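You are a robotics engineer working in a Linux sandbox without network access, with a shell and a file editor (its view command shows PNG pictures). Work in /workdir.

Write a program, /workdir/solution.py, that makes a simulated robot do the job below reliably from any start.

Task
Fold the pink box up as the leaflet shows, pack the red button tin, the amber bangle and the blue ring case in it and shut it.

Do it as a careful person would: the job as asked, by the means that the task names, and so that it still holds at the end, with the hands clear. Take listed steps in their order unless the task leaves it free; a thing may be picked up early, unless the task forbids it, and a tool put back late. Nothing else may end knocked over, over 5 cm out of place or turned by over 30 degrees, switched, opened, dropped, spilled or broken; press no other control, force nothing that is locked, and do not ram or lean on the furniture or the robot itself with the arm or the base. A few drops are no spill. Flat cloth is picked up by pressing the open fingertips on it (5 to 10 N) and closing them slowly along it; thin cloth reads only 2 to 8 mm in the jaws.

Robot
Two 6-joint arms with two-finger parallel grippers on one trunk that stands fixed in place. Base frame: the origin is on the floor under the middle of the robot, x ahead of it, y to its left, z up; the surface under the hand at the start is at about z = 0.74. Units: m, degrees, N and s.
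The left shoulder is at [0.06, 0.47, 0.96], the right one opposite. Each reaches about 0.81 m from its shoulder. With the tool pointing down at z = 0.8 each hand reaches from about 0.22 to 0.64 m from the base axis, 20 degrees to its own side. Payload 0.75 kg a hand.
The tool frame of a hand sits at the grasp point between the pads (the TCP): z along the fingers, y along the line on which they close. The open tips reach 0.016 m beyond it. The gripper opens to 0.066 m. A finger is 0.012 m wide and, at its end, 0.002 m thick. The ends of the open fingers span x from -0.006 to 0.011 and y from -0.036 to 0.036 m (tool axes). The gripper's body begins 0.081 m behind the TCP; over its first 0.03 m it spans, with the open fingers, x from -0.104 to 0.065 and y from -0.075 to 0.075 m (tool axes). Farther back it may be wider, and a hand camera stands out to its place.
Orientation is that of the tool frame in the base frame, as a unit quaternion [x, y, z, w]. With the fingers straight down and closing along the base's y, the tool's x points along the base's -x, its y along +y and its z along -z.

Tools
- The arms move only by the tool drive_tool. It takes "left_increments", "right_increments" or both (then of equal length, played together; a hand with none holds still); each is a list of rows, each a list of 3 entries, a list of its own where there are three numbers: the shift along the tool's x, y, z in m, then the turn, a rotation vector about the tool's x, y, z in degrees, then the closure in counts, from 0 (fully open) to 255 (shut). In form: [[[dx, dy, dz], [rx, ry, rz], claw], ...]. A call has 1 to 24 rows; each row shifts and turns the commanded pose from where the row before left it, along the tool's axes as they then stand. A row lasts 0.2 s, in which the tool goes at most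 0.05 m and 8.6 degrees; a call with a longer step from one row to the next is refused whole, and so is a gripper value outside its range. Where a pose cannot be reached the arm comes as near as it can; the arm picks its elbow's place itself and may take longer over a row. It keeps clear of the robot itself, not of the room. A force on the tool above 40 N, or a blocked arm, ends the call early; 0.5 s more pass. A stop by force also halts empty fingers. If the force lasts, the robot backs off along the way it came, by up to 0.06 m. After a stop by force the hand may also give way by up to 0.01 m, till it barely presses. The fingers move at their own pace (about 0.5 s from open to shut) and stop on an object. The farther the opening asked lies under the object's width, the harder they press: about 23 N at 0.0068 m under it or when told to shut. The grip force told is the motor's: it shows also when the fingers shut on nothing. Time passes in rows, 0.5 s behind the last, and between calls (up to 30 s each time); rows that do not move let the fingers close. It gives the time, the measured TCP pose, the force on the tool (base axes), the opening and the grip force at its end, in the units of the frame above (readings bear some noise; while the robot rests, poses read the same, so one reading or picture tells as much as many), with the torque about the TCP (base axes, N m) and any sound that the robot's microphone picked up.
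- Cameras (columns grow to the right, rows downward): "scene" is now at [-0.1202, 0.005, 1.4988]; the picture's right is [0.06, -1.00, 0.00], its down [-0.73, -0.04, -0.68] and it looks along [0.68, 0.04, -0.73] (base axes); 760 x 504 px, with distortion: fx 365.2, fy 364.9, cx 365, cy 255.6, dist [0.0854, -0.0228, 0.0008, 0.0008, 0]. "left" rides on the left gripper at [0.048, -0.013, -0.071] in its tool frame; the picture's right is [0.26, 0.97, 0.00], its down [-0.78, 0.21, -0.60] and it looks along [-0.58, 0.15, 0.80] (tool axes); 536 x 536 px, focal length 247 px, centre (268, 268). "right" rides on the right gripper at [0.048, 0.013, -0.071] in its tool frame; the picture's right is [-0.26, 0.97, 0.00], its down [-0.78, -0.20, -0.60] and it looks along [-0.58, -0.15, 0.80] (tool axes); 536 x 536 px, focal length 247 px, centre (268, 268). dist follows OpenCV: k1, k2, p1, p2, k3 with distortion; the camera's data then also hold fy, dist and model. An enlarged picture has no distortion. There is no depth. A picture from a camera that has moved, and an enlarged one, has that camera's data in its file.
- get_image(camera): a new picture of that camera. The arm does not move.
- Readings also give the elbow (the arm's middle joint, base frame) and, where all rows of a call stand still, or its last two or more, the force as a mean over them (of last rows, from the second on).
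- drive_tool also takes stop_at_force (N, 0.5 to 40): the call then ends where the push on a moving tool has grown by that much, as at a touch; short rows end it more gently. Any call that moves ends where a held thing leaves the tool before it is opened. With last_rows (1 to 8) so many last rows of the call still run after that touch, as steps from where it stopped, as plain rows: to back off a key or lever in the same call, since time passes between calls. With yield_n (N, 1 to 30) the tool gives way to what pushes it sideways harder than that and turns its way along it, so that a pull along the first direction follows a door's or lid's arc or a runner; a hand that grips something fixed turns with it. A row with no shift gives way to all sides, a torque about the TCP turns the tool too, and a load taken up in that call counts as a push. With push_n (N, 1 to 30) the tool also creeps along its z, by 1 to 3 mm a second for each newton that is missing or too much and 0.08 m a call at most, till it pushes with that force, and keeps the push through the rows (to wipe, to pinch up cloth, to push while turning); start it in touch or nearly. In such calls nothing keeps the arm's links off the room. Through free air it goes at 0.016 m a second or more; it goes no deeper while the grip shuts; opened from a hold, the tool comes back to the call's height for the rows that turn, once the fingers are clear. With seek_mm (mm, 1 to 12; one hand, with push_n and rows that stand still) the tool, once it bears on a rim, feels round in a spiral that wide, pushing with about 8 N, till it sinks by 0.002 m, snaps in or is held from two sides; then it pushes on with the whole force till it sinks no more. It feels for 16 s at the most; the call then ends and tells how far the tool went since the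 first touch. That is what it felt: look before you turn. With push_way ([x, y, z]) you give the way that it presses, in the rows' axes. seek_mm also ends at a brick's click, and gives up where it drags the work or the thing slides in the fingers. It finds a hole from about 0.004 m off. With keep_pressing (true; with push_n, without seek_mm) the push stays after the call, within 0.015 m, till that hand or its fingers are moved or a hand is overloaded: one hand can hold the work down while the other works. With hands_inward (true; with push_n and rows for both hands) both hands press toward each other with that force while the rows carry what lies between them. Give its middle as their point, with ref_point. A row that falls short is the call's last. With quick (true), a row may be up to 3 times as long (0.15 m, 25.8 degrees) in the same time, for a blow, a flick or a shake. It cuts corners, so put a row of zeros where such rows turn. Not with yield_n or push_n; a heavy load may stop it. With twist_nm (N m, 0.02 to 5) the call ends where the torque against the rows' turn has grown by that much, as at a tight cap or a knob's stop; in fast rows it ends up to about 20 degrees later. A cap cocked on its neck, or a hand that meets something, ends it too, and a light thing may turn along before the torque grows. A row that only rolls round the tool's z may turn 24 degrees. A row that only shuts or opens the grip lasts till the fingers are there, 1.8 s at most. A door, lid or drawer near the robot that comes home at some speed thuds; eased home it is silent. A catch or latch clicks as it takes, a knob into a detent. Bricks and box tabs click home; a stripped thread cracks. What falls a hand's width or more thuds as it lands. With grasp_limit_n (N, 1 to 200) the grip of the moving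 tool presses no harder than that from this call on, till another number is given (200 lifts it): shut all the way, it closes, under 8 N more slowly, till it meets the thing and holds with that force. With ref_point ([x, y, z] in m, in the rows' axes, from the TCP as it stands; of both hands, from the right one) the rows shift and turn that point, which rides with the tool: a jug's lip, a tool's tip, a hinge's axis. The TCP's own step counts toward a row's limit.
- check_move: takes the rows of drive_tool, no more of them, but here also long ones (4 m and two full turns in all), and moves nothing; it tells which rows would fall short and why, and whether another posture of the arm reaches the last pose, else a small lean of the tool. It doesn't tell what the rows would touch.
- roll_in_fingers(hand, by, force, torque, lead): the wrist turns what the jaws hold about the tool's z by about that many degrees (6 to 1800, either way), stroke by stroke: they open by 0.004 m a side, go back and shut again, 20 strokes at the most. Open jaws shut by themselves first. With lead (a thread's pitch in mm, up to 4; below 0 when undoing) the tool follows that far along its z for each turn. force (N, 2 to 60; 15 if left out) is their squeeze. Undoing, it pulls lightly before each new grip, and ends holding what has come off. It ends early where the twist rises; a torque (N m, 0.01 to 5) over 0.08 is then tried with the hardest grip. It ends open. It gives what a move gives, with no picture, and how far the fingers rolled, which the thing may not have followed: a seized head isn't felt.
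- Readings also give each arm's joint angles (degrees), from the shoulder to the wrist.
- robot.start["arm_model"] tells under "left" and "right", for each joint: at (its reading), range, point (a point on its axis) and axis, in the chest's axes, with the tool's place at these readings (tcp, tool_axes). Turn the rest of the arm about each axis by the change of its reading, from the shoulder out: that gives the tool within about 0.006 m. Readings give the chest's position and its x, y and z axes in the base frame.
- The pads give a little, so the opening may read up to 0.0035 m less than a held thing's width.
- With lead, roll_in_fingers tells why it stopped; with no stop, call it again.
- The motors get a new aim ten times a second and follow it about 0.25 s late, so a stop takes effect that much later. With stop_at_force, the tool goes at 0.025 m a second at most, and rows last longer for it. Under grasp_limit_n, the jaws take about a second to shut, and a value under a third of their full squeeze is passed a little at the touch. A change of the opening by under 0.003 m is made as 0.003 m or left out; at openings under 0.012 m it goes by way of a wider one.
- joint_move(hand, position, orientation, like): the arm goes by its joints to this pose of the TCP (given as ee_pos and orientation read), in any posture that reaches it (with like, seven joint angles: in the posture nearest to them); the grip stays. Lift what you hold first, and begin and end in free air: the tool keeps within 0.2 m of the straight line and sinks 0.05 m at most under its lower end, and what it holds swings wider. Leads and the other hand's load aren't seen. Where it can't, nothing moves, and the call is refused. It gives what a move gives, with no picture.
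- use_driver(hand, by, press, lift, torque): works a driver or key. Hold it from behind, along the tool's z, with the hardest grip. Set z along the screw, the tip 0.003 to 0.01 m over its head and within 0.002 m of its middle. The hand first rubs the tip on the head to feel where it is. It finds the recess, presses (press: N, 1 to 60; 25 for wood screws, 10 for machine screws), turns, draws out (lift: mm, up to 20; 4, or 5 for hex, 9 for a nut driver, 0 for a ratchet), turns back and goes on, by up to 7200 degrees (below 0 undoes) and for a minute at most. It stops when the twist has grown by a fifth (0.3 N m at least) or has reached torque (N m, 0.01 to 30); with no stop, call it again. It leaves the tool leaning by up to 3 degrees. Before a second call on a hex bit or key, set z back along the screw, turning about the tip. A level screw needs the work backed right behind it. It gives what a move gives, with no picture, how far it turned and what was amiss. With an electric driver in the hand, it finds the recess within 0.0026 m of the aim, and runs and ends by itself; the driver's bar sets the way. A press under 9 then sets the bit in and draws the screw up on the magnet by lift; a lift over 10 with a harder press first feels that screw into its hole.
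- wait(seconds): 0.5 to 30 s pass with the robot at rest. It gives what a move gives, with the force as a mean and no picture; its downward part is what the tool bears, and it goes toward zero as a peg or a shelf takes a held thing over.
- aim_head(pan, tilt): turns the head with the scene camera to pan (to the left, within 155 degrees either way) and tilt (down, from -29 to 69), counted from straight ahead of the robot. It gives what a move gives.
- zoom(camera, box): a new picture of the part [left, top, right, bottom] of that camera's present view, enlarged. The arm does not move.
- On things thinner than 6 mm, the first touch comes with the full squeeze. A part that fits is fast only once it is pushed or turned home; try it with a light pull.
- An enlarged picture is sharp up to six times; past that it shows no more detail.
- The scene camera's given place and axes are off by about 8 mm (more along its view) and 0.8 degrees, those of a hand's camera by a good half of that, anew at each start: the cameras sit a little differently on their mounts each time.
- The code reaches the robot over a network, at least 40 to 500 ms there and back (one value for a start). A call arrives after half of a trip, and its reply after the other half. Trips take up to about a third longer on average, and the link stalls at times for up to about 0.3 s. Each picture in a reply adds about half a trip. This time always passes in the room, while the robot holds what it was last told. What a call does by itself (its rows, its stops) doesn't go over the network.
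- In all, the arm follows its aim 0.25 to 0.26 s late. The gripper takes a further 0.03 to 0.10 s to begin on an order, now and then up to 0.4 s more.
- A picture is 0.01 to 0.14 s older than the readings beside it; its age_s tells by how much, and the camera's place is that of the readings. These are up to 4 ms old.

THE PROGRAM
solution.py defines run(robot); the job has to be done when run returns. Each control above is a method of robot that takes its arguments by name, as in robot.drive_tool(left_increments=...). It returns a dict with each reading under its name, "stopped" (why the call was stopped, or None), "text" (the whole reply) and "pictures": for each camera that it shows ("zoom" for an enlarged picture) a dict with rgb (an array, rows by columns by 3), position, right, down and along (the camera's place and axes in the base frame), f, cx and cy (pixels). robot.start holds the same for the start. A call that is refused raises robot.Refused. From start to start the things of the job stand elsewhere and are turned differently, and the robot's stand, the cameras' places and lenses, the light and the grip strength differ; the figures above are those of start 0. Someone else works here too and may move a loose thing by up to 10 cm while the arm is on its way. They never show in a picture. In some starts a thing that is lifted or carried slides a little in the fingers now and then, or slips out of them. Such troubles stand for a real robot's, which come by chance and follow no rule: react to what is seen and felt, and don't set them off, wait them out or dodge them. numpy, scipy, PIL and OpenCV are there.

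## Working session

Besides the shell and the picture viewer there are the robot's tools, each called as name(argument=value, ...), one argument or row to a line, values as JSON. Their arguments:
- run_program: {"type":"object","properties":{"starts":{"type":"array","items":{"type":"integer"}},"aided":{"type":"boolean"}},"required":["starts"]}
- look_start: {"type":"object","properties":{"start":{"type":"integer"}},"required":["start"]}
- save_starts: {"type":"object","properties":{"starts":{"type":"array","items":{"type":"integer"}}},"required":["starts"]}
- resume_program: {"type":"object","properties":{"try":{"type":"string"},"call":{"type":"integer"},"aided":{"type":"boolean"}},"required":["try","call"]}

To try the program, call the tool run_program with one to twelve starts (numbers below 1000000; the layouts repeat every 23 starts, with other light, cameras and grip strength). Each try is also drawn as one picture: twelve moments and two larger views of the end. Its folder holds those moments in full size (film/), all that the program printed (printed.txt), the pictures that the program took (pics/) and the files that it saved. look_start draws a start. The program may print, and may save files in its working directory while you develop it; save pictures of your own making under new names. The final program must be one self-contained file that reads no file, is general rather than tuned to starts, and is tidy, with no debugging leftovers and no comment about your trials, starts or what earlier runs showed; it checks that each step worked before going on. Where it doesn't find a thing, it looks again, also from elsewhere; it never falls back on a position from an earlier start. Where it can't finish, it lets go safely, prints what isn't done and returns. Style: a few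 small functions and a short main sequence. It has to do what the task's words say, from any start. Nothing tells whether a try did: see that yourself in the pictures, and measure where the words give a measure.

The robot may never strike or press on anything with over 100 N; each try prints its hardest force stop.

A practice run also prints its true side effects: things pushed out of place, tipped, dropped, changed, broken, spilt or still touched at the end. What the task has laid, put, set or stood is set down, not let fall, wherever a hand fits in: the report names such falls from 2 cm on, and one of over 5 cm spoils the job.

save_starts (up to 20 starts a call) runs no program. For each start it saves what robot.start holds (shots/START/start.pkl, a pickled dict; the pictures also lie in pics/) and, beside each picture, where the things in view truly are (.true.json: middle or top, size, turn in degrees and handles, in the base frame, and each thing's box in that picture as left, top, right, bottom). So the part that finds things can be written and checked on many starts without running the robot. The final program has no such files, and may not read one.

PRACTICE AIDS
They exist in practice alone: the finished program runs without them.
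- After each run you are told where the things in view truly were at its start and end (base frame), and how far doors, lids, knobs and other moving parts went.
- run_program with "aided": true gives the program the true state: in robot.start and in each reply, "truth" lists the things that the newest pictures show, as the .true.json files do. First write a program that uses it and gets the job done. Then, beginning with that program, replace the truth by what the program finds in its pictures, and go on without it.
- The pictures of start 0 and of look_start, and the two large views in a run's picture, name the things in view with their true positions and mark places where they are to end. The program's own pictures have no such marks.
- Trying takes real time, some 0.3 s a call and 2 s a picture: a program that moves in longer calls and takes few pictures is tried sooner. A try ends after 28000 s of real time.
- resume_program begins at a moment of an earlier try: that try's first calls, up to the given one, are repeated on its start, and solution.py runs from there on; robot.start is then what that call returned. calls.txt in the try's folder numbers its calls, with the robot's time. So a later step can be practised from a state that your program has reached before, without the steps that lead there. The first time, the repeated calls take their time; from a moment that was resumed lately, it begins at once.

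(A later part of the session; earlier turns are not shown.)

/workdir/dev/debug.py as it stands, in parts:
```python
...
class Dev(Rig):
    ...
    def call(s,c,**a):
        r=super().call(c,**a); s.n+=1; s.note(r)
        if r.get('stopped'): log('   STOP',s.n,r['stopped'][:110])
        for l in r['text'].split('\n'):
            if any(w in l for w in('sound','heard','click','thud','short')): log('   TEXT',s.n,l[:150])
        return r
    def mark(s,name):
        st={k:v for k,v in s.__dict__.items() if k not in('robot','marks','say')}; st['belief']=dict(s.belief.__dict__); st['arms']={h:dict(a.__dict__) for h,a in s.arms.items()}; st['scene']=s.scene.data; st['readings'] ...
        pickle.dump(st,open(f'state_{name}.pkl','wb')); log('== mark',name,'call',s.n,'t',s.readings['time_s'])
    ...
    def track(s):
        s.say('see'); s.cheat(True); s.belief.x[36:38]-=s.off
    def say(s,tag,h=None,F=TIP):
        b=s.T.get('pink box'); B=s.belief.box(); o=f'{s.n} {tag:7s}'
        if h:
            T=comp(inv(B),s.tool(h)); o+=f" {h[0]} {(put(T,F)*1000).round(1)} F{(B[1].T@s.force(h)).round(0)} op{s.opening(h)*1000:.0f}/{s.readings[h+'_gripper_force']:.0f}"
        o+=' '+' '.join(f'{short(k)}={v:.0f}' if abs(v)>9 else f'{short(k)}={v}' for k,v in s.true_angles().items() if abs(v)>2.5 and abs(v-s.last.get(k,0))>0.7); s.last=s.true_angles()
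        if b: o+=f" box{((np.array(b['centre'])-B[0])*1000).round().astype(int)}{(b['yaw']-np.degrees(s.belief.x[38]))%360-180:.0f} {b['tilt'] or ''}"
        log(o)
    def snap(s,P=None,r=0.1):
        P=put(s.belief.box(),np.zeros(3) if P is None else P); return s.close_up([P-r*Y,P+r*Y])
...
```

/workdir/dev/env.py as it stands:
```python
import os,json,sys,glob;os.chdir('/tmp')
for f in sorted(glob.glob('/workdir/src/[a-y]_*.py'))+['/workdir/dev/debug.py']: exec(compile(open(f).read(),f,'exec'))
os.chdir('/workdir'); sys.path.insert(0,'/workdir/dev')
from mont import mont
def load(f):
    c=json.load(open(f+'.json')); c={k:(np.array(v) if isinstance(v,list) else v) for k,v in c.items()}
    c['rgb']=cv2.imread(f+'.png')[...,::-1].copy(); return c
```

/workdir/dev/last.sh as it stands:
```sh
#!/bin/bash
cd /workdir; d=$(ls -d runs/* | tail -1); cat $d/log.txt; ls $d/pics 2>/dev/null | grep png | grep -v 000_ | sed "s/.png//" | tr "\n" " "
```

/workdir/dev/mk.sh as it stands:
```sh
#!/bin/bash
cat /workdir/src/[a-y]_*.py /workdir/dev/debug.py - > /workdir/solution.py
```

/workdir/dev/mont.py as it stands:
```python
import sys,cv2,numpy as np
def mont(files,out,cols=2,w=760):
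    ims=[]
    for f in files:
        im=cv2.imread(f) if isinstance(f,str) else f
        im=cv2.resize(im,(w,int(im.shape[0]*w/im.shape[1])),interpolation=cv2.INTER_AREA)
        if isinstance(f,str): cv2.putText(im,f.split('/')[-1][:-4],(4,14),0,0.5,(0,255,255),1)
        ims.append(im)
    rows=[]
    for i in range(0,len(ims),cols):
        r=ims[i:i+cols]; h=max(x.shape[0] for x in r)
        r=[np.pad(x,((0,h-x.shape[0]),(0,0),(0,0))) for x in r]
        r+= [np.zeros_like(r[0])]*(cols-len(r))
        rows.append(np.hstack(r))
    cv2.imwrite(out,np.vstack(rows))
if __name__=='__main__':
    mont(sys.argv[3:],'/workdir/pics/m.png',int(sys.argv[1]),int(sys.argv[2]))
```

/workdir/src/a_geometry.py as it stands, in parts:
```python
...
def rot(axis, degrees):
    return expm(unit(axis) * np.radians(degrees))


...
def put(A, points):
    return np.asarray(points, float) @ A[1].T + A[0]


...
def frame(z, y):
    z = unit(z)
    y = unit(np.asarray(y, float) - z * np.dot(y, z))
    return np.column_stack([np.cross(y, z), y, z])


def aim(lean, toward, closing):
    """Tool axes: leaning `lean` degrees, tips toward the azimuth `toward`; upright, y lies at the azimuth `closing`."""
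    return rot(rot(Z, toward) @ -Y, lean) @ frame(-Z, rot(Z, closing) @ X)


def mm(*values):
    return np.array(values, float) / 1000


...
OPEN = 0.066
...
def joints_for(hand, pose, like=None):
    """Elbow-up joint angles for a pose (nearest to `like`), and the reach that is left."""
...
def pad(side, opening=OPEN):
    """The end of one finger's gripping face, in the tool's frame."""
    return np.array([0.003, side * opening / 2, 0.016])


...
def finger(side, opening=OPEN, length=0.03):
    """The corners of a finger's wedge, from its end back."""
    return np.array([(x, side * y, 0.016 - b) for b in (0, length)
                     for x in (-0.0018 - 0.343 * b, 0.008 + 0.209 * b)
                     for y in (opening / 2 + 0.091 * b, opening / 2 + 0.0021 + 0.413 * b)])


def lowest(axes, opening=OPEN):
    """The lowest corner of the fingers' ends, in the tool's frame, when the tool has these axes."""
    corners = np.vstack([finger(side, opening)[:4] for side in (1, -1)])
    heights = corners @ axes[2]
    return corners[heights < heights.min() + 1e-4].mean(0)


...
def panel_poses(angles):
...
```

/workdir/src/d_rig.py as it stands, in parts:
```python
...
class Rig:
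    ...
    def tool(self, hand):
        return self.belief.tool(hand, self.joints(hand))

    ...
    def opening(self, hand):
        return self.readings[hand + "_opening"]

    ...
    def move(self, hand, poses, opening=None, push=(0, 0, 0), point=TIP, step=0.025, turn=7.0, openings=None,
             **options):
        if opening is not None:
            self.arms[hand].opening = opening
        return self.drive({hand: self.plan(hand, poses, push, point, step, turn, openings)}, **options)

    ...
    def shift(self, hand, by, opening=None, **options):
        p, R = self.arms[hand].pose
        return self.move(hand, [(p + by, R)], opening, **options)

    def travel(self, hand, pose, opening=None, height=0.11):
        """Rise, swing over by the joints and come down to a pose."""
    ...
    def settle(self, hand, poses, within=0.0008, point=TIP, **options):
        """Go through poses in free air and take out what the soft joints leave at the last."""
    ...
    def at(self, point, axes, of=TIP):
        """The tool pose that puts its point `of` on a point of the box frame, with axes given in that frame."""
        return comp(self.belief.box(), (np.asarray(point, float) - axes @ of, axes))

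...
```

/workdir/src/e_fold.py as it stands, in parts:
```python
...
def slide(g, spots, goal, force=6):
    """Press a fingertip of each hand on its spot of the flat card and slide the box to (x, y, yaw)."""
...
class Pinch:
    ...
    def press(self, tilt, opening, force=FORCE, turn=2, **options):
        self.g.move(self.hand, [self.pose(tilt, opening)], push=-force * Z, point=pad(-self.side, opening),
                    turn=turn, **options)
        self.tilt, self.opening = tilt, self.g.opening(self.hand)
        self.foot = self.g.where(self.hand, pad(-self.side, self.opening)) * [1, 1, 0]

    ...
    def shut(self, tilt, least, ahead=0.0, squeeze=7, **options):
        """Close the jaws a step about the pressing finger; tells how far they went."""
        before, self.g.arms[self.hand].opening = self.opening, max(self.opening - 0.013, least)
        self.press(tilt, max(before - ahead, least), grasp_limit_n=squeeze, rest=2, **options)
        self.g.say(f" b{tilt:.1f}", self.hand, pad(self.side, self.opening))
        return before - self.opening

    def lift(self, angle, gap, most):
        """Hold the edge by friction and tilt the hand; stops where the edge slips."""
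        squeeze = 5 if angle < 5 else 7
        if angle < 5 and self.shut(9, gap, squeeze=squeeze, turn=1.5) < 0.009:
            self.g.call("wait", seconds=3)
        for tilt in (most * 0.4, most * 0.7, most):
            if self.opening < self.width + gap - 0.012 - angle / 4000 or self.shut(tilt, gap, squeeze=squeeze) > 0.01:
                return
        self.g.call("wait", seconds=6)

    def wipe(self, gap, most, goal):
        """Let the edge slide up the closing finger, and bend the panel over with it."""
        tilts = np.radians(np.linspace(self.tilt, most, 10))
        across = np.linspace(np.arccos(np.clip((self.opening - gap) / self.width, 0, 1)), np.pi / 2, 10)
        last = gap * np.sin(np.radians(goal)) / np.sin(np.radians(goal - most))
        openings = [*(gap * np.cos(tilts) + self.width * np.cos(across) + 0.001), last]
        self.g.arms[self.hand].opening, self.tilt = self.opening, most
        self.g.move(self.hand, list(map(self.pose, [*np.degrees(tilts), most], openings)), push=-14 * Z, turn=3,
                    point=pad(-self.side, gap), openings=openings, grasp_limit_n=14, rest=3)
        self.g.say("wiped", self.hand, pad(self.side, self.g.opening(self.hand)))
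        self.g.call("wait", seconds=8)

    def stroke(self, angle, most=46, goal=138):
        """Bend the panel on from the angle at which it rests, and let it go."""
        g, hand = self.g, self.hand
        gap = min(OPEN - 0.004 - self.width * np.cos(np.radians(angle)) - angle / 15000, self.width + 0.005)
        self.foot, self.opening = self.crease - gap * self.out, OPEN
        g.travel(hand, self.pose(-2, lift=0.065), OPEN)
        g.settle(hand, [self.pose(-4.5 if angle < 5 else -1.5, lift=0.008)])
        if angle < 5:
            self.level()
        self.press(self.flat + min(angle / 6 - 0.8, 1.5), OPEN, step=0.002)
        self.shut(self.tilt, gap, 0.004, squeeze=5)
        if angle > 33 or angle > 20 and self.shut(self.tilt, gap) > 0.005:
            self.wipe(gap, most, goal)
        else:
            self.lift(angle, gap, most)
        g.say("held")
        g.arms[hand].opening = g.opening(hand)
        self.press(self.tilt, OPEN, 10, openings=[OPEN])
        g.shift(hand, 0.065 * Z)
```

```bash
cd /workdir && dev/last.sh
```

```text
35  b-3.3  r [139.7 -21.3  -1.4] F[ 5.  3. 12.] op57/5  box[-3  1  1]0 
36  b9.0   r [138.5 -21.2  10.2] F[ 6.  4. 12.] op56/4 far=12 box[-3  1  1]0 
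38  b18.4  r [125.  -22.5  14.5] F[ 2.  2. 13.] op44/0  box[-3  1  1]-1 
38 held     box[-3  1  1]-1 
40 see      box[-6  0  1]0 
47  b-3.0  r [139.9 -20.4  -1.3] F[ 4.  3. 12.] op61/4  box[-3  1  1]-1 
48  b9.0   r [129.7 -21.3   8.8] F[-1.  1. 11.] op50/0  box[-4  1  1]-1 
48 held     box[-4  1  1]-1 
50 see      box[-6  0  1]-1 
56  b-2.9  r [141.  -20.1  -1. ] F[ 5.  4. 13.] op62/7  box[-2  1  1]0 
57  b9.0   r [139.7 -19.9  11. ] F[ 6.  5. 11.] op62/4 far=14 box[-2  1  1]0 
59  b18.4  r [126.1 -21.9  16.6] F[-1.  2. 14.] op50/0 far=3.4 box[-3  1  1]0 
59 held     box[-3  1  1]0 
61 see      box[-5  0  1]0 
70  b-2.5  r [139.2 -20.8  -1.4] F[ 3.  2. 14.] op62/3  box[-3  1  1]0 
71  b9.0   r [137.5 -20.5  10.8] F[ 5.  5. 13.] op61/6 far=17 box[-3  1  1]0 
73  b18.4  r [133.2 -22.   20.2] F[ 5.  4. 13.] op60/4 far=27 box[-5  1  1]-1 
74  b32.2  r [124.6 -23.9  32. ] F[ 5.  3. 10.] op58/4 far=41 box[-6  1  1]-1 
75  b46.0  r [115.5 -23.3  41.2] F[ 2.  0. 25.] op55/3 far=55 box[-6  1  1]-1 
76 held     box[-6  1  1]-1 
78 see     far=29 box[-10  -1   1]-2 
85  b-0.7  r [130.  -22.2   1. ] F[ 0.  2. 13.] op59/3 far=32 box[-4  1  1]0 
86  b-0.7  r [123.  -22.3   0.7] F[-1.  1. 12.] op49/5 far=43 box[-3  1  1]0 
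87 wiped   r [ 81.9 -24.4   8.4] F[ 5.  1. 19.] op9/0 far=127 box[-6  0  1]0 
88 held     box[-6  0  1]0 
90 see     far=72 box[-10   0   1]0 
97  b-0.7  r [ 96.9 -22.2   0.6] F[-2. -0. 15.] op53/2 far=76 box[-3  1  1]0 
98 wiped   r [ 62.9 -24.1  22. ] F[ 1.  0. 23.] op27/0 fFE=-6.8 fBE=-6.8 far=138 box[-5  0  1]0 
99 held     box[-5  0  1]0 
101 see     far=81 box[-9 -2  1]0 
== mark far call 101 t 243.6
105 pressed l [ -1.4 162.1   1.6] F[-2.  4. 14.] op0/25  box[-4  1  1]0 
105 pressed r [  -3.2 -201.9    1.2] F[-1.  0.  9.] op0/18  box[-4  1  1]0 
106 slid    l [ 52.  150.2   1.6] F[-7.  4.  9.] op0/25  box[ 50 -10   1]2 
106 slid    r [  71.3 -205.7    1.2] F[-8. -1. 10.] op0/19  box[ 50 -10   1]2 
108 see      box[-11   0   1]-1 
118  b-4.4  r [-140.3  -25.5   -2.9] F[ 3.  5. 10.] op60/3  box[-6  0  1]0 
119  b9.0   r [-139.   -25.7   10.8] F[-2. -3. 21.] op60/5 near=15 box[-6  0  1]0 
121  b18.4  r [-135.7  -25.4   19.7] F[-2. -3. 23.] op59/4 near=26 box[-6  0  1]0 
122  b32.2  r [-129.2  -25.8   31.5] F[-5. -4. 26.] op58/3 near=40 box[-6  0  1]0 
123  b46.0  r [-119.2  -25.9   40.6] F[-7. -5. 29.] op55/5 near=55 box[-6  0  1]0 
124 held     box[-6  0  1]0 
126 see     near=30 box[-1 -3 71]-1 6
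131  b-2.1  r [-129.1  -22.9   -0.5] F[ 6.  5. 10.] op54/3 near=11 box[13  3 18]-1 11
132  b-2.1  r [-121.3  -23.2   -0.4] F[ 2.  0. 15.] op44/7  box[12  3 17]-1 11
   STOP 133 stopped in row 14 (right hand): the force on the tool passed its limit at 42 N (the readings are from after th
133 wiped   r [-117.2  -23.    26.3] F[2. 2. 4.] op54/0 near=24 box[15  3  1]-1 
134 held     box[13  3  1]-1 
136 see      box[12  3  1]-1 
143  b-2.1  r [-132.7  -24.6   -0.5] F[ 3.  4. 10.] op54/5  box[-5  1  1]0 
144  b-2.1  r [-132.8  -24.9   -0.4] F[ 3.  4. 10.] op54/5  box[-6  1  1]0 
145  b18.4  r [-124.5  -25.    15.4] F[-2. -3. 19.] op46/5 near=54 box[-5  1  1]0 
145 held     box[-5  1  1]0 
147 see     near=28 box[-4  0  1]0 
154  b-2.1  r [-130.9  -25.1   -0.8] F[ 3.  4. 11.] op53/4 near=29 box[-6  1  1]0 
155  b-2.1  r [-127.6  -27.6   -0.2] F[ 1.  1. 10.] op45/3 near=37 box[-7  0  1]0 
156 wiped   r [-89.2 -27.2   6.3] F[-7. -5. 20.] op6/0 near=124 box[-6  1  1]1 
157 held     box[-4  2  1]1 
159 see     near=71 box[-1  2  1]1 
166  b-2.1  r [-105.2  -25.4   -0.5] F[5. 3. 8.] op53/1  box[-8  0  1]0 
167 wiped   r [-70.  -25.7  19.9] F[-7. -6. 19.] op26/0 near=134 box[-6  0  1]0 
168 held     box[-6  1  1]0 
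170 see     near=80 box[-3  1  1]0 
== mark end call 170 t 427.1
```

```bash
cd /workdir && cp runs/034_start5/state_end.pkl dev/state.pkl && python3 - <<'E'
s=open('src/e_fold.py').read()
a=s.index('    def lift(self'); b=s.index('    def wipe(')
s=s[:a]+'''    def lift(self, angle, gap, most):
        """Hold the edge by friction and tilt the hand; tells whether the edge stayed where it was on the finger."""
        for tilt, pause in ((10, 3 * (angle < 5)), (most * 0.45, 0), (most * 0.7, 0), (most, 6)):
            if self.shut(tilt, gap, squeeze=5 if angle < 5 else 7, turn=1.5 if pause == 3 else 2) > 0.008:
                return False
            if pause:
                self.g.call("wait", seconds=pause)
        return True

'''+s[b:]
a=s.index('        if angle > 33 or'); 
s=s[:a]+'''        if (angle > 33 or not self.lift(angle, gap, most)) and angle > 18:
            self.wipe(gap, most, goal)
        g.say("held")
        g.arms[hand].opening = min(g.opening(hand) + 0.003, OPEN)
        self.press(self.tilt, OPEN, 10, openings=[OPEN], grasp_limit_n=200, rest=2)
        g.shift(hand, 0.065 * Z)


# ---------------------------------------------------------------- ears


def hold(g, hand, spot, axes, force=12):
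    """Press the card down with the shut fingers, and stay."""
    tip = lowest(axes, 0)
    g.travel(hand, g.at(spot + 0.008 * Z, axes, tip), 0)
    g.move(hand, [g.at(spot, axes, tip)], push=-force * Z, point=tip, step=0.003)


def let_go(g, hand, rise=0.07):
    g.move(hand, [g.tool(hand)], rest=0)
    g.shift(hand, rise * Z)


def reachable(hand, poses, spare=0.015):
    return all(joints_for(hand, pose)[1] > spare for pose in poses)


def fold_ear(g, wall, end, goal=160, radius=0.034):
    """One finger sweeps the ear round its crease, then both squeeze it toward its wall."""
    s, e = (1 if wall == "far" else -1), (1 if end == "front" else -1)
    angles = g.belief.angles
    pose = panel_poses(angles)[wall]
    hinge, up, inward = put(pose, mm(s * 124, e * 72.7, 0)), s * pose[1][:, 0], pose[1][:, 2]
    turns = np.radians(np.linspace(angles[f"{wall} {end} ear"] - 38, goal - 2, 14))
    points = [hinge + radius * (np.cos(a) * e * Y + np.sin(a) * inward) for a in turns]
    openings = [max(radius * np.sin(a) + np.interp(a, (2, turns[-1]), (0.014, 0.003)), 0) for a in turns]
    for lean in range(8, 36, 4):
        axes = rot(inward, s * -lean) @ frame(-up, -X)
        way = [g.at(p, axes, pad(s, opening) - 0.01 * Z) for p, opening in zip(points, openings)]
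        if reachable("right", way):
            break
    g.travel("right", (way[0][0] + 0.04 * Z, way[0][1]), openings[0])
    g.settle("right", way[:1], within=0.002)
    g.move("right", way[1:], openings=openings[1:], rest=2, grasp_limit_n=200)
    g.say(f"ear {lean}", "right", pad(s, openings[-1]))
    g.call("wait", seconds=5)
    g.move("right", way[-2:-6:-1], openings=openings[-2:-6:-1], rest=0)
    g.shift("right", 0.05 * Z)
'''
open('src/e_fold.py','w').write(s)
E
python3 - <<'E'
exec(open('/workdir/dev/env.py').read())
for s,w in ((1,'far'),(-1,'near')):
    pose=panel_poses({w:80})[w]; up,inward=s*pose[1][:,0],pose[1][:,2]
    print(w,up,inward,(rot(inward,-s*20)@frame(-up,-X))[:,2])
E
dev/mk.sh <<'E'
def main(g):
    g.track()
    for wall,s in (('near',-1),('far',1)):
        if s>0: slide(g,{'left':mm(0,160,2),'right':mm(0,-200,2)},np.array([0.33,-0.14,0.0])); g.track(); g.mark('near_ears')
        hold(g,'left',mm(-40*s,160,2),aim(33,-80,0)); g.say('hold','left')
        for end in ('back','front'):
            fold_ear(g,wall,end); g.track()
        g.snap(r=0.2); let_go(g,'left')
E
```

```text
far [0.1736 0.     0.9848] [-0.9848  0.      0.1736] [-0.1632  0.342  -0.9254]
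near [-0.1736 -0.      0.9848] [0.9848 0.     0.1736] [ 0.1632  0.342  -0.9254]
```

```bash
cd /workdir; ls; wc -l src/* dev/*; cat src/a_geometry.py
```

```text
dev
pics
runs
shots
solution.py
src
start0
    196 src/a_geometry.py
    141 src/b_vision.py
     73 src/c_belief.py
    198 src/d_rig.py
    165 src/e_fold.py
     17 dev/c5.pkl
     58 dev/debug.py
      7 dev/env.py
     37 dev/fitgeo.py
     28 dev/geo.py
     19 dev/kin.py
      2 dev/last.sh
      5 dev/m.sh
      2 dev/mk.sh
     17 dev/mont.py
      0 dev/old
     19 dev/rect.py
    928 dev/state.pkl
     15 dev/t1.py
     48 dev/t2.py
     12 dev/t3.py
      9 dev/t4.py
     19 dev/t5.py
     12 dev/t6.py
     11 dev/t7.py
   2038 total
"""Fold the pink mailer box, pack the three things in it and shut it."""
import cv2
import numpy as np
from scipy.optimize import least_squares
from scipy.spatial.transform import Rotation

# ---------------------------------------------------------------- geometry
# A pose is a pair (position, rotation matrix).

X, Y, Z = np.eye(3)
TABLE = 0.74
HANDS = ("left", "right")
OTHER = {"left": "right", "right": "left"}


def unit(v):
    v = np.asarray(v, float)
    return v / np.linalg.norm(v)


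def expm(w):
    return cv2.Rodrigues(np.array(w, float))[0]


def logm(R):
    return Rotation.from_matrix(R).as_rotvec()


def rot(axis, degrees):
    return expm(unit(axis) * np.radians(degrees))


def comp(A, B):
    return A[0] + A[1] @ B[0], A[1] @ B[1]


def inv(A):
    return -A[1].T @ A[0], A[1].T


def put(A, points):
    return np.asarray(points, float) @ A[1].T + A[0]


def nudge(A, x):
    """The pose shifted and turned by x along its own axes."""
    return comp(A, (x[:3], expm(x[3:6])))


def change(A, B):
    p, R = comp(inv(A), B)
    return np.r_[p, logm(R)]


def frame(z, y):
    z = unit(z)
    y = unit(np.asarray(y, float) - z * np.dot(y, z))
    return np.column_stack([np.cross(y, z), y, z])


def aim(lean, toward, closing):
    """Tool axes: leaning `lean` degrees, tips toward the azimuth `toward`; upright, y lies at the azimuth `closing`."""
    return rot(rot(Z, toward) @ -Y, lean) @ frame(-Z, rot(Z, closing) @ X)


def mm(*values):
    return np.array(values, float) / 1000


# ---------------------------------------------------------------- the arms

UPPER, FORE, WRIST = 0.3058, 0.3, 0.1998
LOW = np.array([-175, -104, 2, -175, -105, -175])
HIGH = np.array([175, 70, 178, 175, 126, 175])
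STIFFNESS = np.array([63, 270, 220, 25, 45, 10])
SAG = np.array([0, 2.15, 1.85, 2.6, 0, 0])
TOOL_AXES = np.array([[0, 0, 1.0], [0, 1, 0], [-1, 0, 0]])
OPEN = 0.066


def shoulder(hand):
    return np.array([0.06, 0.47 if hand == "left" else -0.47, 0.96])


def chain(hand, q):
    """The joints' axes, a point on each, and the tool's pose."""
    s = 1 if hand == "right" else -1
    links = (shoulder(hand), 0 * X, 0.0595 * X + 0.3 * Z, FORE * X, 0 * X, 0 * X)
    p, R, axes, points = np.zeros(3), np.eye(3), [], []
    for axis, link, angle in zip((s * Z, Y, Y, s * X, Y, s * X), links, q - np.array([0, 0, 90, 0, 0, 0])):
        p = p + R @ link
        axes.append(R @ axis)
        points.append(p)
        R = R @ expm(axis * np.radians(angle))
    return np.array(axes), np.array(points), (p + WRIST * R[:, 0], R @ TOOL_AXES)


def joints_for(hand, pose, like=None):
    """Elbow-up joint angles for a pose (nearest to `like`), and the reach that is left."""
    s = 1 if hand == "right" else -1
    w = pose[0] - WRIST * pose[1][:, 2] - shoulder(hand)
    heading, out, far = np.arctan2(w[1], w[0]), np.hypot(w[0], w[1]), np.linalg.norm(w)
    up = np.arctan2(w[2], out) + np.arccos(min(1, (UPPER**2 + far**2 - FORE**2) / (2 * UPPER * far)))
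    fore = np.arctan2(w[2] - UPPER * np.sin(up), out - UPPER * np.cos(up))
    M = (expm(Z * heading) @ expm(-Y * fore)).T @ pose[1] @ TOOL_AXES.T
    q2 = 78.78 - np.degrees(up)
    options = []
    for k in (1, -1):
        wrist = np.degrees([s * np.arctan2(k * M[1, 0], -k * M[2, 0]), k * np.arccos(np.clip(M[0, 0], -1, 1)),
                            s * np.arctan2(k * M[0, 1], k * M[0, 2])])
        q = np.r_[s * np.degrees(heading), q2, 90 - np.degrees(fore) - q2, wrist]
        options.append(q if like is None else like + (q - like + 180) % 360 - 180)
    q = options[0] if like is None else min(options, key=lambda q: np.abs(q - like).sum())
    return q, UPPER + FORE - far


def pad(side, opening=OPEN):
    """The end of one finger's gripping face, in the tool's frame."""
    return np.array([0.003, side * opening / 2, 0.016])


TIP = pad(0)


def finger(side, opening=OPEN, length=0.03):
    """The corners of a finger's wedge, from its end back."""
    return np.array([(x, side * y, 0.016 - b) for b in (0, length)
                     for x in (-0.0018 - 0.343 * b, 0.008 + 0.209 * b)
                     for y in (opening / 2 + 0.091 * b, opening / 2 + 0.0021 + 0.413 * b)])


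def lowest(axes, opening=OPEN):
    """The lowest corner of the fingers' ends, in the tool's frame, when the tool has these axes."""
    corners = np.vstack([finger(side, opening)[:4] for side in (1, -1)])
    heights = corners @ axes[2]
    return corners[heights < heights.min() + 1e-4].mean(0)


# ---------------------------------------------------------------- the blank
# Box frame: origin under the middle of the floor, y toward the front wall, x toward the far side.


def blank():
    """Each panel's parent, a point on its crease, its way out from there and its outline."""
    def strip(half):
        return half + [(-x, y) for x, y in half[::-1]]

    panels = {
        "floor": (None, (0, 0), (0, 0), strip([(86.3, -75.7), (86.3, 75.4)])),
        "front": ("floor", (0, 75.4), (0, 1), strip([(86.3, 75.4), (86.3, 127.9)])),
        "top": ("front", (0, 127.9), (0, 1), strip([(83.5, 127.9), (83.5, 133.8)])),
        "inner": ("top", (0, 133.8), (0, 1), strip([(83.3, 133.8), (80.4, 183.3), (65.6, 183.3), (62.2, 185.8),
                                                    (32.4, 185.8), (29.1, 183.3)])),
        "back": ("floor", (0, -75.7), (0, -1), strip([(86.3, -128.3), (86.3, -75.7)])),
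        "lid": ("back", (0, -128.3), (0, -1), strip([(82.3, -270.5), (82.3, -128.3)])),
        "flap": ("lid", (0, -270.5), (0, -1), strip([(65.7, -314.3), (77.3, -270.5)])),
    }
    wall = [(86.3, -72.7), (138.2, -72.7), (138.2, 72.7), (86.3, 72.7)]
    ear = [(88.8, 72.7), (136.3, 72.7), (136.3, 111.4), (126.3, 131.3), (88.8, 131.3)]
    wing = [(82.3, -264.2), (126.6, -246.7), (126.6, -182.7), (118.3, -166), (109.2, -151.7), (100.2, -141.7),
            (91.1, -135.5), (82.3, -133.7)]
    for s, side in ((1, "far"), (-1, "near")):
        panels[side] = ("floor", (s * 86.3, 0), (s, 0), [(s * x, y) for x, y in wall][::s])
        panels[side + " wing"] = ("lid", (s * 82.3, 0), (s, 0), [(s * x, y) for x, y in wing][::s])
        for e, end in ((1, " front ear"), (-1, " back ear")):
            panels[side + end] = (side, (0, e * 72.7), (0, e), [(s * x, e * y) for x, y in ear][::s * e])
    return {name: (parent, mm(*at, 0), np.array([*out, 0.0]), np.array([mm(*p, 0) for p in outline]))
            for name, (parent, at, out, outline) in panels.items()}


PANELS = blank()
CREASES = list(PANELS)[1:]


def panel_poses(angles):
    poses = {"floor": (0.001 * Z, np.eye(3))}
    for name in CREASES:
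        parent, at, out, _ = PANELS[name]
        R = expm(np.array([out[1], -out[0], 0]) * np.radians(angles.get(name, 0)))
        poses[name] = comp(poses[parent], (at - R @ at, R))
    return poses


def rim(outline, gap=0.003):
    """Points along an outline, and its direction at each."""
    points, ways = [], []
    for a, b in zip(outline, np.roll(outline, -1, 0)):
        n = int(np.linalg.norm(b - a) / gap)
        points += [a + (b - a) * (i + 0.5) / n for i in range(n)]
        ways += [unit(b - a)] * n
    return np.array(points), np.array(ways)


RIMS = {name: rim(panel[3]) for name, panel in PANELS.items()}

wc: dev/old: Is a directory
```

```bash
cd /workdir; cat src/d_rig.py src/e_fold.py
```

```text
# ---------------------------------------------------------------- driving the robot


class Trouble(Exception):
    """A step did not work."""


def read_pose(readings, hand):
    return np.array(readings[hand + "_ee_pos"], float), Rotation.from_quat(readings[hand + "_orientation"]).as_matrix()


def between(A, B, t):
    return A[0] + t * (B[0] - A[0]), A[1] @ expm(t * logm(A[1].T @ B[1]))


def rows_through(way):
    """The way, a list of poses with their openings, cut into steps that a row may take."""
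    rows = way[:1]
    for (last, _), (pose, opening) in zip(way, way[1:]):
        d = change(last, pose)
        n = int(np.ceil(max(np.linalg.norm(d[:3]) / 0.049, np.degrees(np.linalg.norm(d[3:])) / 8.5, 1e-9)))
        rows += [(between(last, pose, i / n), opening) for i in range(1, n + 1)]
    return rows


def row(last, pose, opening):
    d = change(last, pose)
    return [d[:3].tolist(), np.degrees(d[3:]).tolist(), int(round(255 * (1 - np.clip(opening / OPEN, 0, 1))))]


class Arm:
    """What one arm was last asked for: a true pose, a push and the tool's point that gives it."""

    def __init__(self, pose):
        self.pose, self.push, self.point, self.command = pose, np.zeros(3), TIP, pose
        self.q, self.drag, self.trim, self.opening = None, np.zeros(6), np.zeros(6), OPEN
        self.lost = False


class Rig:
    """The robot, driven in true poses of the base frame."""

    def __init__(self, robot):
        self.robot, self.readings, self.belief = robot, dict(robot.start), Belief()
        self.scene = Picture(robot.start["pictures"]["scene"])
        self.arms = {hand: Arm(read_pose(self.readings, hand)) for hand in HANDS}
        for hand, arm in self.arms.items():
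            picture = Picture(robot.start["pictures"][hand])
            self.belief.mount[hand] = find_mount(picture, comp(inv(arm.pose), picture.pose))
            self.anchor(hand)

    def call(self, control, **arguments):
        reply = getattr(self.robot, control)(**arguments)
        self.readings.update(reply)
        return reply

    def joints(self, hand):
        told = np.delete(np.array(self.readings[hand + "_joint angles"], float), 2)
        return joints_for(hand, read_pose(self.readings, hand), told)[0]

    def tool(self, hand):
        return self.belief.tool(hand, self.joints(hand))

    def force(self, hand):
        return np.array(self.readings[hand + "_force"], float)

    def opening(self, hand):
        return self.readings[hand + "_opening"]

    def restart(self, hand, command):
        arm = self.arms[hand]
        arm.command, arm.pose, arm.q = command, self.tool(hand), self.joints(hand)
        arm.push, arm.drag, arm.trim, arm.lost = np.zeros(3), np.zeros(6), np.zeros(6), False

    def anchor(self, hand):
        """Send the arm to where it is, so that its commanded pose is known."""
        p, R = read_pose(self.readings, hand)
        self.call("joint_move", hand=hand, position=p.tolist(), orientation=Rotation.from_matrix(R).as_quat().tolist())
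        self.restart(hand, (p, R))

    def command(self, hand, pose, push, point):
        """The pose to command so that the tool comes to a true pose and its point pushes with that force."""
        arm = self.arms[hand]
        q = self.belief.joints(hand, pose, arm.q)
        axes, points, tool = chain(hand, q)
        levers = np.cross(axes, put(tool, point) - points)
        q = q + np.degrees(levers @ push / STIFFNESS)
        arm.drag = np.clip(arm.drag + (q - arm.q) / 0.08, -1, 1)
        arm.trim = arm.trim * np.exp(-abs(q - arm.q) / 10)
        arm.q, arm.pose, arm.push, arm.point = q, pose, push, point
        friction = np.array([0.1, -1.6 * levers[1, 2], 0.42, 0.15, 0.18, 0.18])
        return chain(hand, q + arm.drag * friction + SAG * levers[:, 2] + arm.trim)[2]

    def plan(self, hand, poses, push=(0, 0, 0), point=TIP, step=0.025, turn=7.0, openings=None):
        """The commands through these poses; `push` is one force to end with, or one for each pose."""
        arm, way = self.arms[hand], []
        for i, (pose, force) in enumerate(zip(poses, np.broadcast_to(np.array(push, float), (len(poses), 3)))):
            start, before, d = arm.pose, arm.push, change(arm.pose, pose)
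            width, wider = arm.opening, 0 if openings is None else openings[i] - arm.opening
            n = int(np.ceil(max(np.linalg.norm(d[:3]) / step, np.degrees(np.linalg.norm(d[3:])) / turn,
                                np.linalg.norm(force - before) / 4, abs(wider) / 0.006, 1e-9)))
            way += [(self.command(hand, between(start, pose, t), before + t * (force - before), point),
                     width + (t - 1 / n) * wider) for t in np.arange(1, n + 1) / n]
            arm.opening += wider
        return way

    def drive(self, ways, rest=1, **options):
        """Play each hand's commands and rest for some rows; tells whether it got through unstopped."""
        ways = {hand: rows_through([(self.arms[hand].command, None)] + way) for hand, way in ways.items()}
        count = max(map(len, ways.values())) + rest
        for hand, way in ways.items():
            way += [(way[-1][0], self.arms[hand].opening)] * (count - len(way))
        for i in range(0, count - 1, 24):
            rows = {hand + "_increments": [row(last, *now) for (last, _), now in zip(way[i:i + 24], way[i + 1:])]
                    for hand, way in ways.items()}
            reply = self.call("drive_tool", **options, **rows)
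            if reply["stopped"]:
                for hand in HANDS:
                    self.restart(hand, read_pose(reply, hand))
                return False
            for hand in ways:
                self.arms[hand].lost |= hand + " hand out of reach" in reply["text"]
        for hand, way in ways.items():
            self.arms[hand].command = way[-1][0]
        return True

    def move(self, hand, poses, opening=None, push=(0, 0, 0), point=TIP, step=0.025, turn=7.0, openings=None,
             **options):
        if opening is not None:
            self.arms[hand].opening = opening
        return self.drive({hand: self.plan(hand, poses, push, point, step, turn, openings)}, **options)

    def grip(self, hand, opening, **options):
        return self.move(hand, [], opening, **options)

    def shift(self, hand, by, opening=None, **options):
        p, R = self.arms[hand].pose
        return self.move(hand, [(p + by, R)], opening, **options)

    def travel(self, hand, pose, opening=None, height=0.11):
        """Rise, swing over by the joints and come down to a pose."""
        def raised(pose):
            return pose[0] + max(0, TABLE + height - put(pose, TIP)[2]) * Z, pose[1]

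        arm = self.arms[hand]
        if arm.lost:
            self.move(hand, [raised(arm.pose)])
            self.anchor(hand)
        start, end = raised(arm.pose), raised(pose)
        a, b = joints_for(hand, start, arm.q)[0], joints_for(hand, end)[0]
        way = [chain(hand, a + t * (b - a))[2] for t in np.linspace(0, 1, int(abs(b - a).max() / 7) + 2)]
        way = [(between(start, end, t)[0], R) for t, (_, R) in zip(np.linspace(0, 1, len(way)), way)]
        return self.move(hand, way + [pose], opening, step=0.04, turn=8.0, rest=2)

    def park(self, hand):
        self.travel(hand, (np.array([0.27, 0.36 if hand == "left" else -0.44, 1.0]), aim(0, 0, 90)), OPEN)

    def settle(self, hand, poses, within=0.0008, point=TIP, **options):
        """Go through poses in free air and take out what the soft joints leave at the last."""
        arm = self.arms[hand]
        self.move(hand, poses, rest=2, **options)
        for _ in range(3):
            if np.linalg.norm(put(arm.pose, point) - put(self.tool(hand), point)) < within:
                break
            arm.trim, arm.q = arm.trim + np.clip(0.7 * (arm.q - self.joints(hand)), -0.5, 0.5), self.joints(hand)
            self.move(hand, [arm.pose])

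    def at(self, point, axes, of=TIP):
        """The tool pose that puts its point `of` on a point of the box frame, with axes given in that frame."""
        return comp(self.belief.box(), (np.asarray(point, float) - axes @ of, axes))

    def where(self, hand, point=TIP):
        """A point of the tool in the box frame."""
        return put(comp(inv(self.belief.box()), self.tool(hand)), point)

    def say(self, *a):
        pass

    def picture(self, camera):
        return Picture(self.call("get_image", camera=camera)["pictures"][camera])

    def close_up(self, points):
        """An enlarged scene picture that holds these points."""
        p = self.scene.project(self.belief.camera("scene", self.scene), np.asarray(points))
        size = np.array(self.scene.light.shape[::-1], float)
        half = size * np.clip((np.ptp(p, axis=0) / size).max() * 1.15, 1 / 6, 0.99) / 2
        middle = np.clip((p.min(0) + p.max(0)) / 2, half, size - half)
        return Picture(self.call("zoom", camera="scene", box=[*(middle - half), *(middle + half)])["pictures"]["zoom"])

    def look(self, camera="scene", **options):
        """Update the belief from a new picture of the box."""
        if camera != "scene":
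            return self.belief.update(camera, self.picture(camera), self.joints(camera), **options)
        poses = panel_poses(self.belief.angles)
        corners = np.vstack([put(poses[name], PANELS[name][3]) for name in PANELS])
        return self.belief.update(camera, self.close_up(put(self.belief.box(), corners)), **options)


# ---------------------------------------------------------------- sliding the box about


def leaning(hand, point, closing, least=0):
    """Tool axes in the base frame that lean away from the shoulder just enough to reach a point."""
    d = point - shoulder(hand)
    for lean in range(least, 42, 3):
        axes = aim(lean, np.degrees(np.arctan2(d[1], d[0])), closing)
        if joints_for(hand, (point - axes @ TIP, axes))[1] > 0.025:
            break
    return axes


def slide(g, spots, goal, force=6):
    """Press a fingertip of each hand on its spot of the flat card and slide the box to (x, y, yaw)."""
    start = g.belief.x[Belief.BOX].copy()
    count = int(np.abs((goal - start) * [1, 1, 0.3]).max() / 0.008) + 2
    boxes = [box_pose(start + t * (goal - start)) for t in np.linspace(0, 1, count)]
    ways, tips = {}, {}
    for hand, spot in spots.items():
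        points = [put(box, spot) for box in boxes]
        axes = leaning(hand, max(points, key=lambda p: np.linalg.norm(p - shoulder(hand))), 90)
        tips[hand] = lowest(axes, 0)
        ways[hand] = [(p - axes @ tips[hand], axes) for p in points]
        g.travel(hand, (ways[hand][0][0] + 0.008 * Z, axes), 0)
    g.drive({hand: g.plan(hand, way[:1], -force * Z, tips[hand]) for hand, way in ways.items()})
    before = {hand: put(g.tool(hand), tips[hand]) for hand in spots}
    for hand in spots:
        g.say("pressed", hand, tips[hand])
    plans = {}
    for hand, way in ways.items():
        d = way[-1][0] - way[0][0]
        level = (before[hand][2] - TABLE - 0.002) * Z
        push = force * (0.3 * d / max(np.linalg.norm(d), 0.005) - Z)
        plans[hand] = g.plan(hand, [(p + level, R) for p, R in way], push, tips[hand])
    g.drive(plans, rest=2)
    for hand in spots:
        g.say("slid", hand, tips[hand])
    g.drive({hand: g.plan(hand, [g.tool(hand)]) for hand in spots})
    g.drive({hand: g.plan(hand, [(g.tool(hand)[0] + 0.03 * Z, g.tool(hand)[1])]) for hand in spots})
    g.belief.x[Belief.BOX] = goal
    g.belief.doubt_box(0.01)


# ---------------------------------------------------------------- folding a flat panel up


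class Pinch:
    """One hand astride a crease: one finger presses beside it, the other takes the panel up by its edge."""

    FORCE = 18

    def __init__(self, g, hand, name, along, width, side):
        self.g, self.hand, self.width, self.side = g, hand, width, side
        _, at, self.out, _ = PANELS[name]
        self.crease = at + along * abs(np.cross(Z, self.out))
        self.foot, self.opening, self.tilt, self.flat, self.height = self.crease, OPEN, 0, -2.2, 0.002

    def pose(self, tilt, opening=OPEN, lift=0.0):
        axes = rot(np.cross(self.out, Z), tilt) @ frame(-Z, self.side * self.out)
        lift += self.height + 0.0021 * max(np.sin(np.radians(tilt)), 0)
        return self.g.at(self.foot + lift * Z, axes, pad(-self.side, opening))

    def press(self, tilt, opening, force=FORCE, turn=2, **options):
        self.g.move(self.hand, [self.pose(tilt, opening)], push=-force * Z, point=pad(-self.side, opening),
                    turn=turn, **options)
        self.tilt, self.opening = tilt, self.g.opening(self.hand)
        self.foot = self.g.where(self.hand, pad(-self.side, self.opening)) * [1, 1, 0]

    def level(self):
        """Feel for the table with one finger and for the card with the other, to learn the tilt at which both touch."""
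        g, hand, outer = self.g, self.hand, pad(self.side)
        g.move(hand, [self.pose(-4.5, lift=0.0015)], push=-3 * Z, point=outer, step=0.002)
        table = g.where(hand, outer)[2]
        self.press(0, OPEN)
        self.height = g.where(hand, pad(-self.side))[2]
        self.flat = np.degrees((table - g.where(hand, outer)[2]) / OPEN)

    def shut(self, tilt, least, ahead=0.0, squeeze=7, **options):
        """Close the jaws a step about the pressing finger; tells how far they went."""
        before, self.g.arms[self.hand].opening = self.opening, max(self.opening - 0.013, least)
        self.press(tilt, max(before - ahead, least), grasp_limit_n=squeeze, rest=2, **options)
        self.g.say(f" b{tilt:.1f}", self.hand, pad(self.side, self.opening))
        return before - self.opening

    def lift(self, angle, gap, most):
        """Hold the edge by friction and tilt the hand; tells whether the edge stayed where it was on the finger."""
        for tilt, pause in ((10, 3 * (angle < 5)), (most * 0.45, 0), (most * 0.7, 0), (most, 6)):
            if self.shut(tilt, gap, squeeze=5 if angle < 5 else 7, turn=1.5 if pause == 3 else 2) > 0.008:
                return False
            if pause:
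                self.g.call("wait", seconds=pause)
        return True

    def wipe(self, gap, most, goal):
        """Let the edge slide up the closing finger, and bend the panel over with it."""
        tilts = np.radians(np.linspace(self.tilt, most, 10))
        across = np.linspace(np.arccos(np.clip((self.opening - gap) / self.width, 0, 1)), np.pi / 2, 10)
        last = gap * np.sin(np.radians(goal)) / np.sin(np.radians(goal - most))
        openings = [*(gap * np.cos(tilts) + self.width * np.cos(across) + 0.001), last]
        self.g.arms[self.hand].opening, self.tilt = self.opening, most
        self.g.move(self.hand, list(map(self.pose, [*np.degrees(tilts), most], openings)), push=-14 * Z, turn=3,
                    point=pad(-self.side, gap), openings=openings, grasp_limit_n=14, rest=3)
        self.g.say("wiped", self.hand, pad(self.side, self.g.opening(self.hand)))
        self.g.call("wait", seconds=8)

    def stroke(self, angle, most=46, goal=138):
        """Bend the panel on from the angle at which it rests, and let it go."""
        g, hand = self.g, self.hand
        gap = min(OPEN - 0.004 - self.width * np.cos(np.radians(angle)) - angle / 15000, self.width + 0.005)
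        self.foot, self.opening = self.crease - gap * self.out, OPEN
        g.travel(hand, self.pose(-2, lift=0.065), OPEN)
        g.settle(hand, [self.pose(-4.5 if angle < 5 else -1.5, lift=0.008)])
        if angle < 5:
            self.level()
        self.press(self.flat + min(angle / 6 - 0.8, 1.5), OPEN, step=0.002)
        self.shut(self.tilt, gap, 0.004, squeeze=5)
        if (angle > 33 or not self.lift(angle, gap, most)) and angle > 18:
            self.wipe(gap, most, goal)
        g.say("held")
        g.arms[hand].opening = min(g.opening(hand) + 0.003, OPEN)
        self.press(self.tilt, OPEN, 10, openings=[OPEN], grasp_limit_n=200, rest=2)
        g.shift(hand, 0.065 * Z)


# ---------------------------------------------------------------- ears


def hold(g, hand, spot, axes, force=12):
    """Press the card down with the shut fingers, and stay."""
    tip = lowest(axes, 0)
    g.travel(hand, g.at(spot + 0.008 * Z, axes, tip), 0)
    g.move(hand, [g.at(spot, axes, tip)], push=-force * Z, point=tip, step=0.003)


def let_go(g, hand, rise=0.07):
    g.move(hand, [g.tool(hand)], rest=0)
    g.shift(hand, rise * Z)


def reachable(hand, poses, spare=0.015):
    return all(joints_for(hand, pose)[1] > spare for pose in poses)


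def fold_ear(g, wall, end, goal=160, radius=0.034):
    """One finger sweeps the ear round its crease, then both squeeze it toward its wall."""
    s, e = (1 if wall == "far" else -1), (1 if end == "front" else -1)
    angles = g.belief.angles
    pose = panel_poses(angles)[wall]
    hinge, up, inward = put(pose, mm(s * 124, e * 72.7, 0)), s * pose[1][:, 0], pose[1][:, 2]
    turns = np.radians(np.linspace(angles[f"{wall} {end} ear"] - 38, goal - 2, 14))
    points = [hinge + radius * (np.cos(a) * e * Y + np.sin(a) * inward) for a in turns]
    openings = [max(radius * np.sin(a) + np.interp(a, (2, turns[-1]), (0.014, 0.003)), 0) for a in turns]
    for lean in range(8, 36, 4):
        axes = rot(inward, s * -lean) @ frame(-up, -X)
        way = [g.at(p, axes, pad(s, opening) - 0.01 * Z) for p, opening in zip(points, openings)]
        if reachable("right", way):
            break
    g.travel("right", (way[0][0] + 0.04 * Z, way[0][1]), openings[0])
    g.settle("right", way[:1], within=0.002)
    g.move("right", way[1:], openings=openings[1:], rest=2, grasp_limit_n=200)
    g.say(f"ear {lean}", "right", pad(s, openings[-1]))
    g.call("wait", seconds=5)
    g.move("right", way[-2:-6:-1], openings=openings[-2:-6:-1], rest=0)
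    g.shift("right", 0.05 * Z)
```

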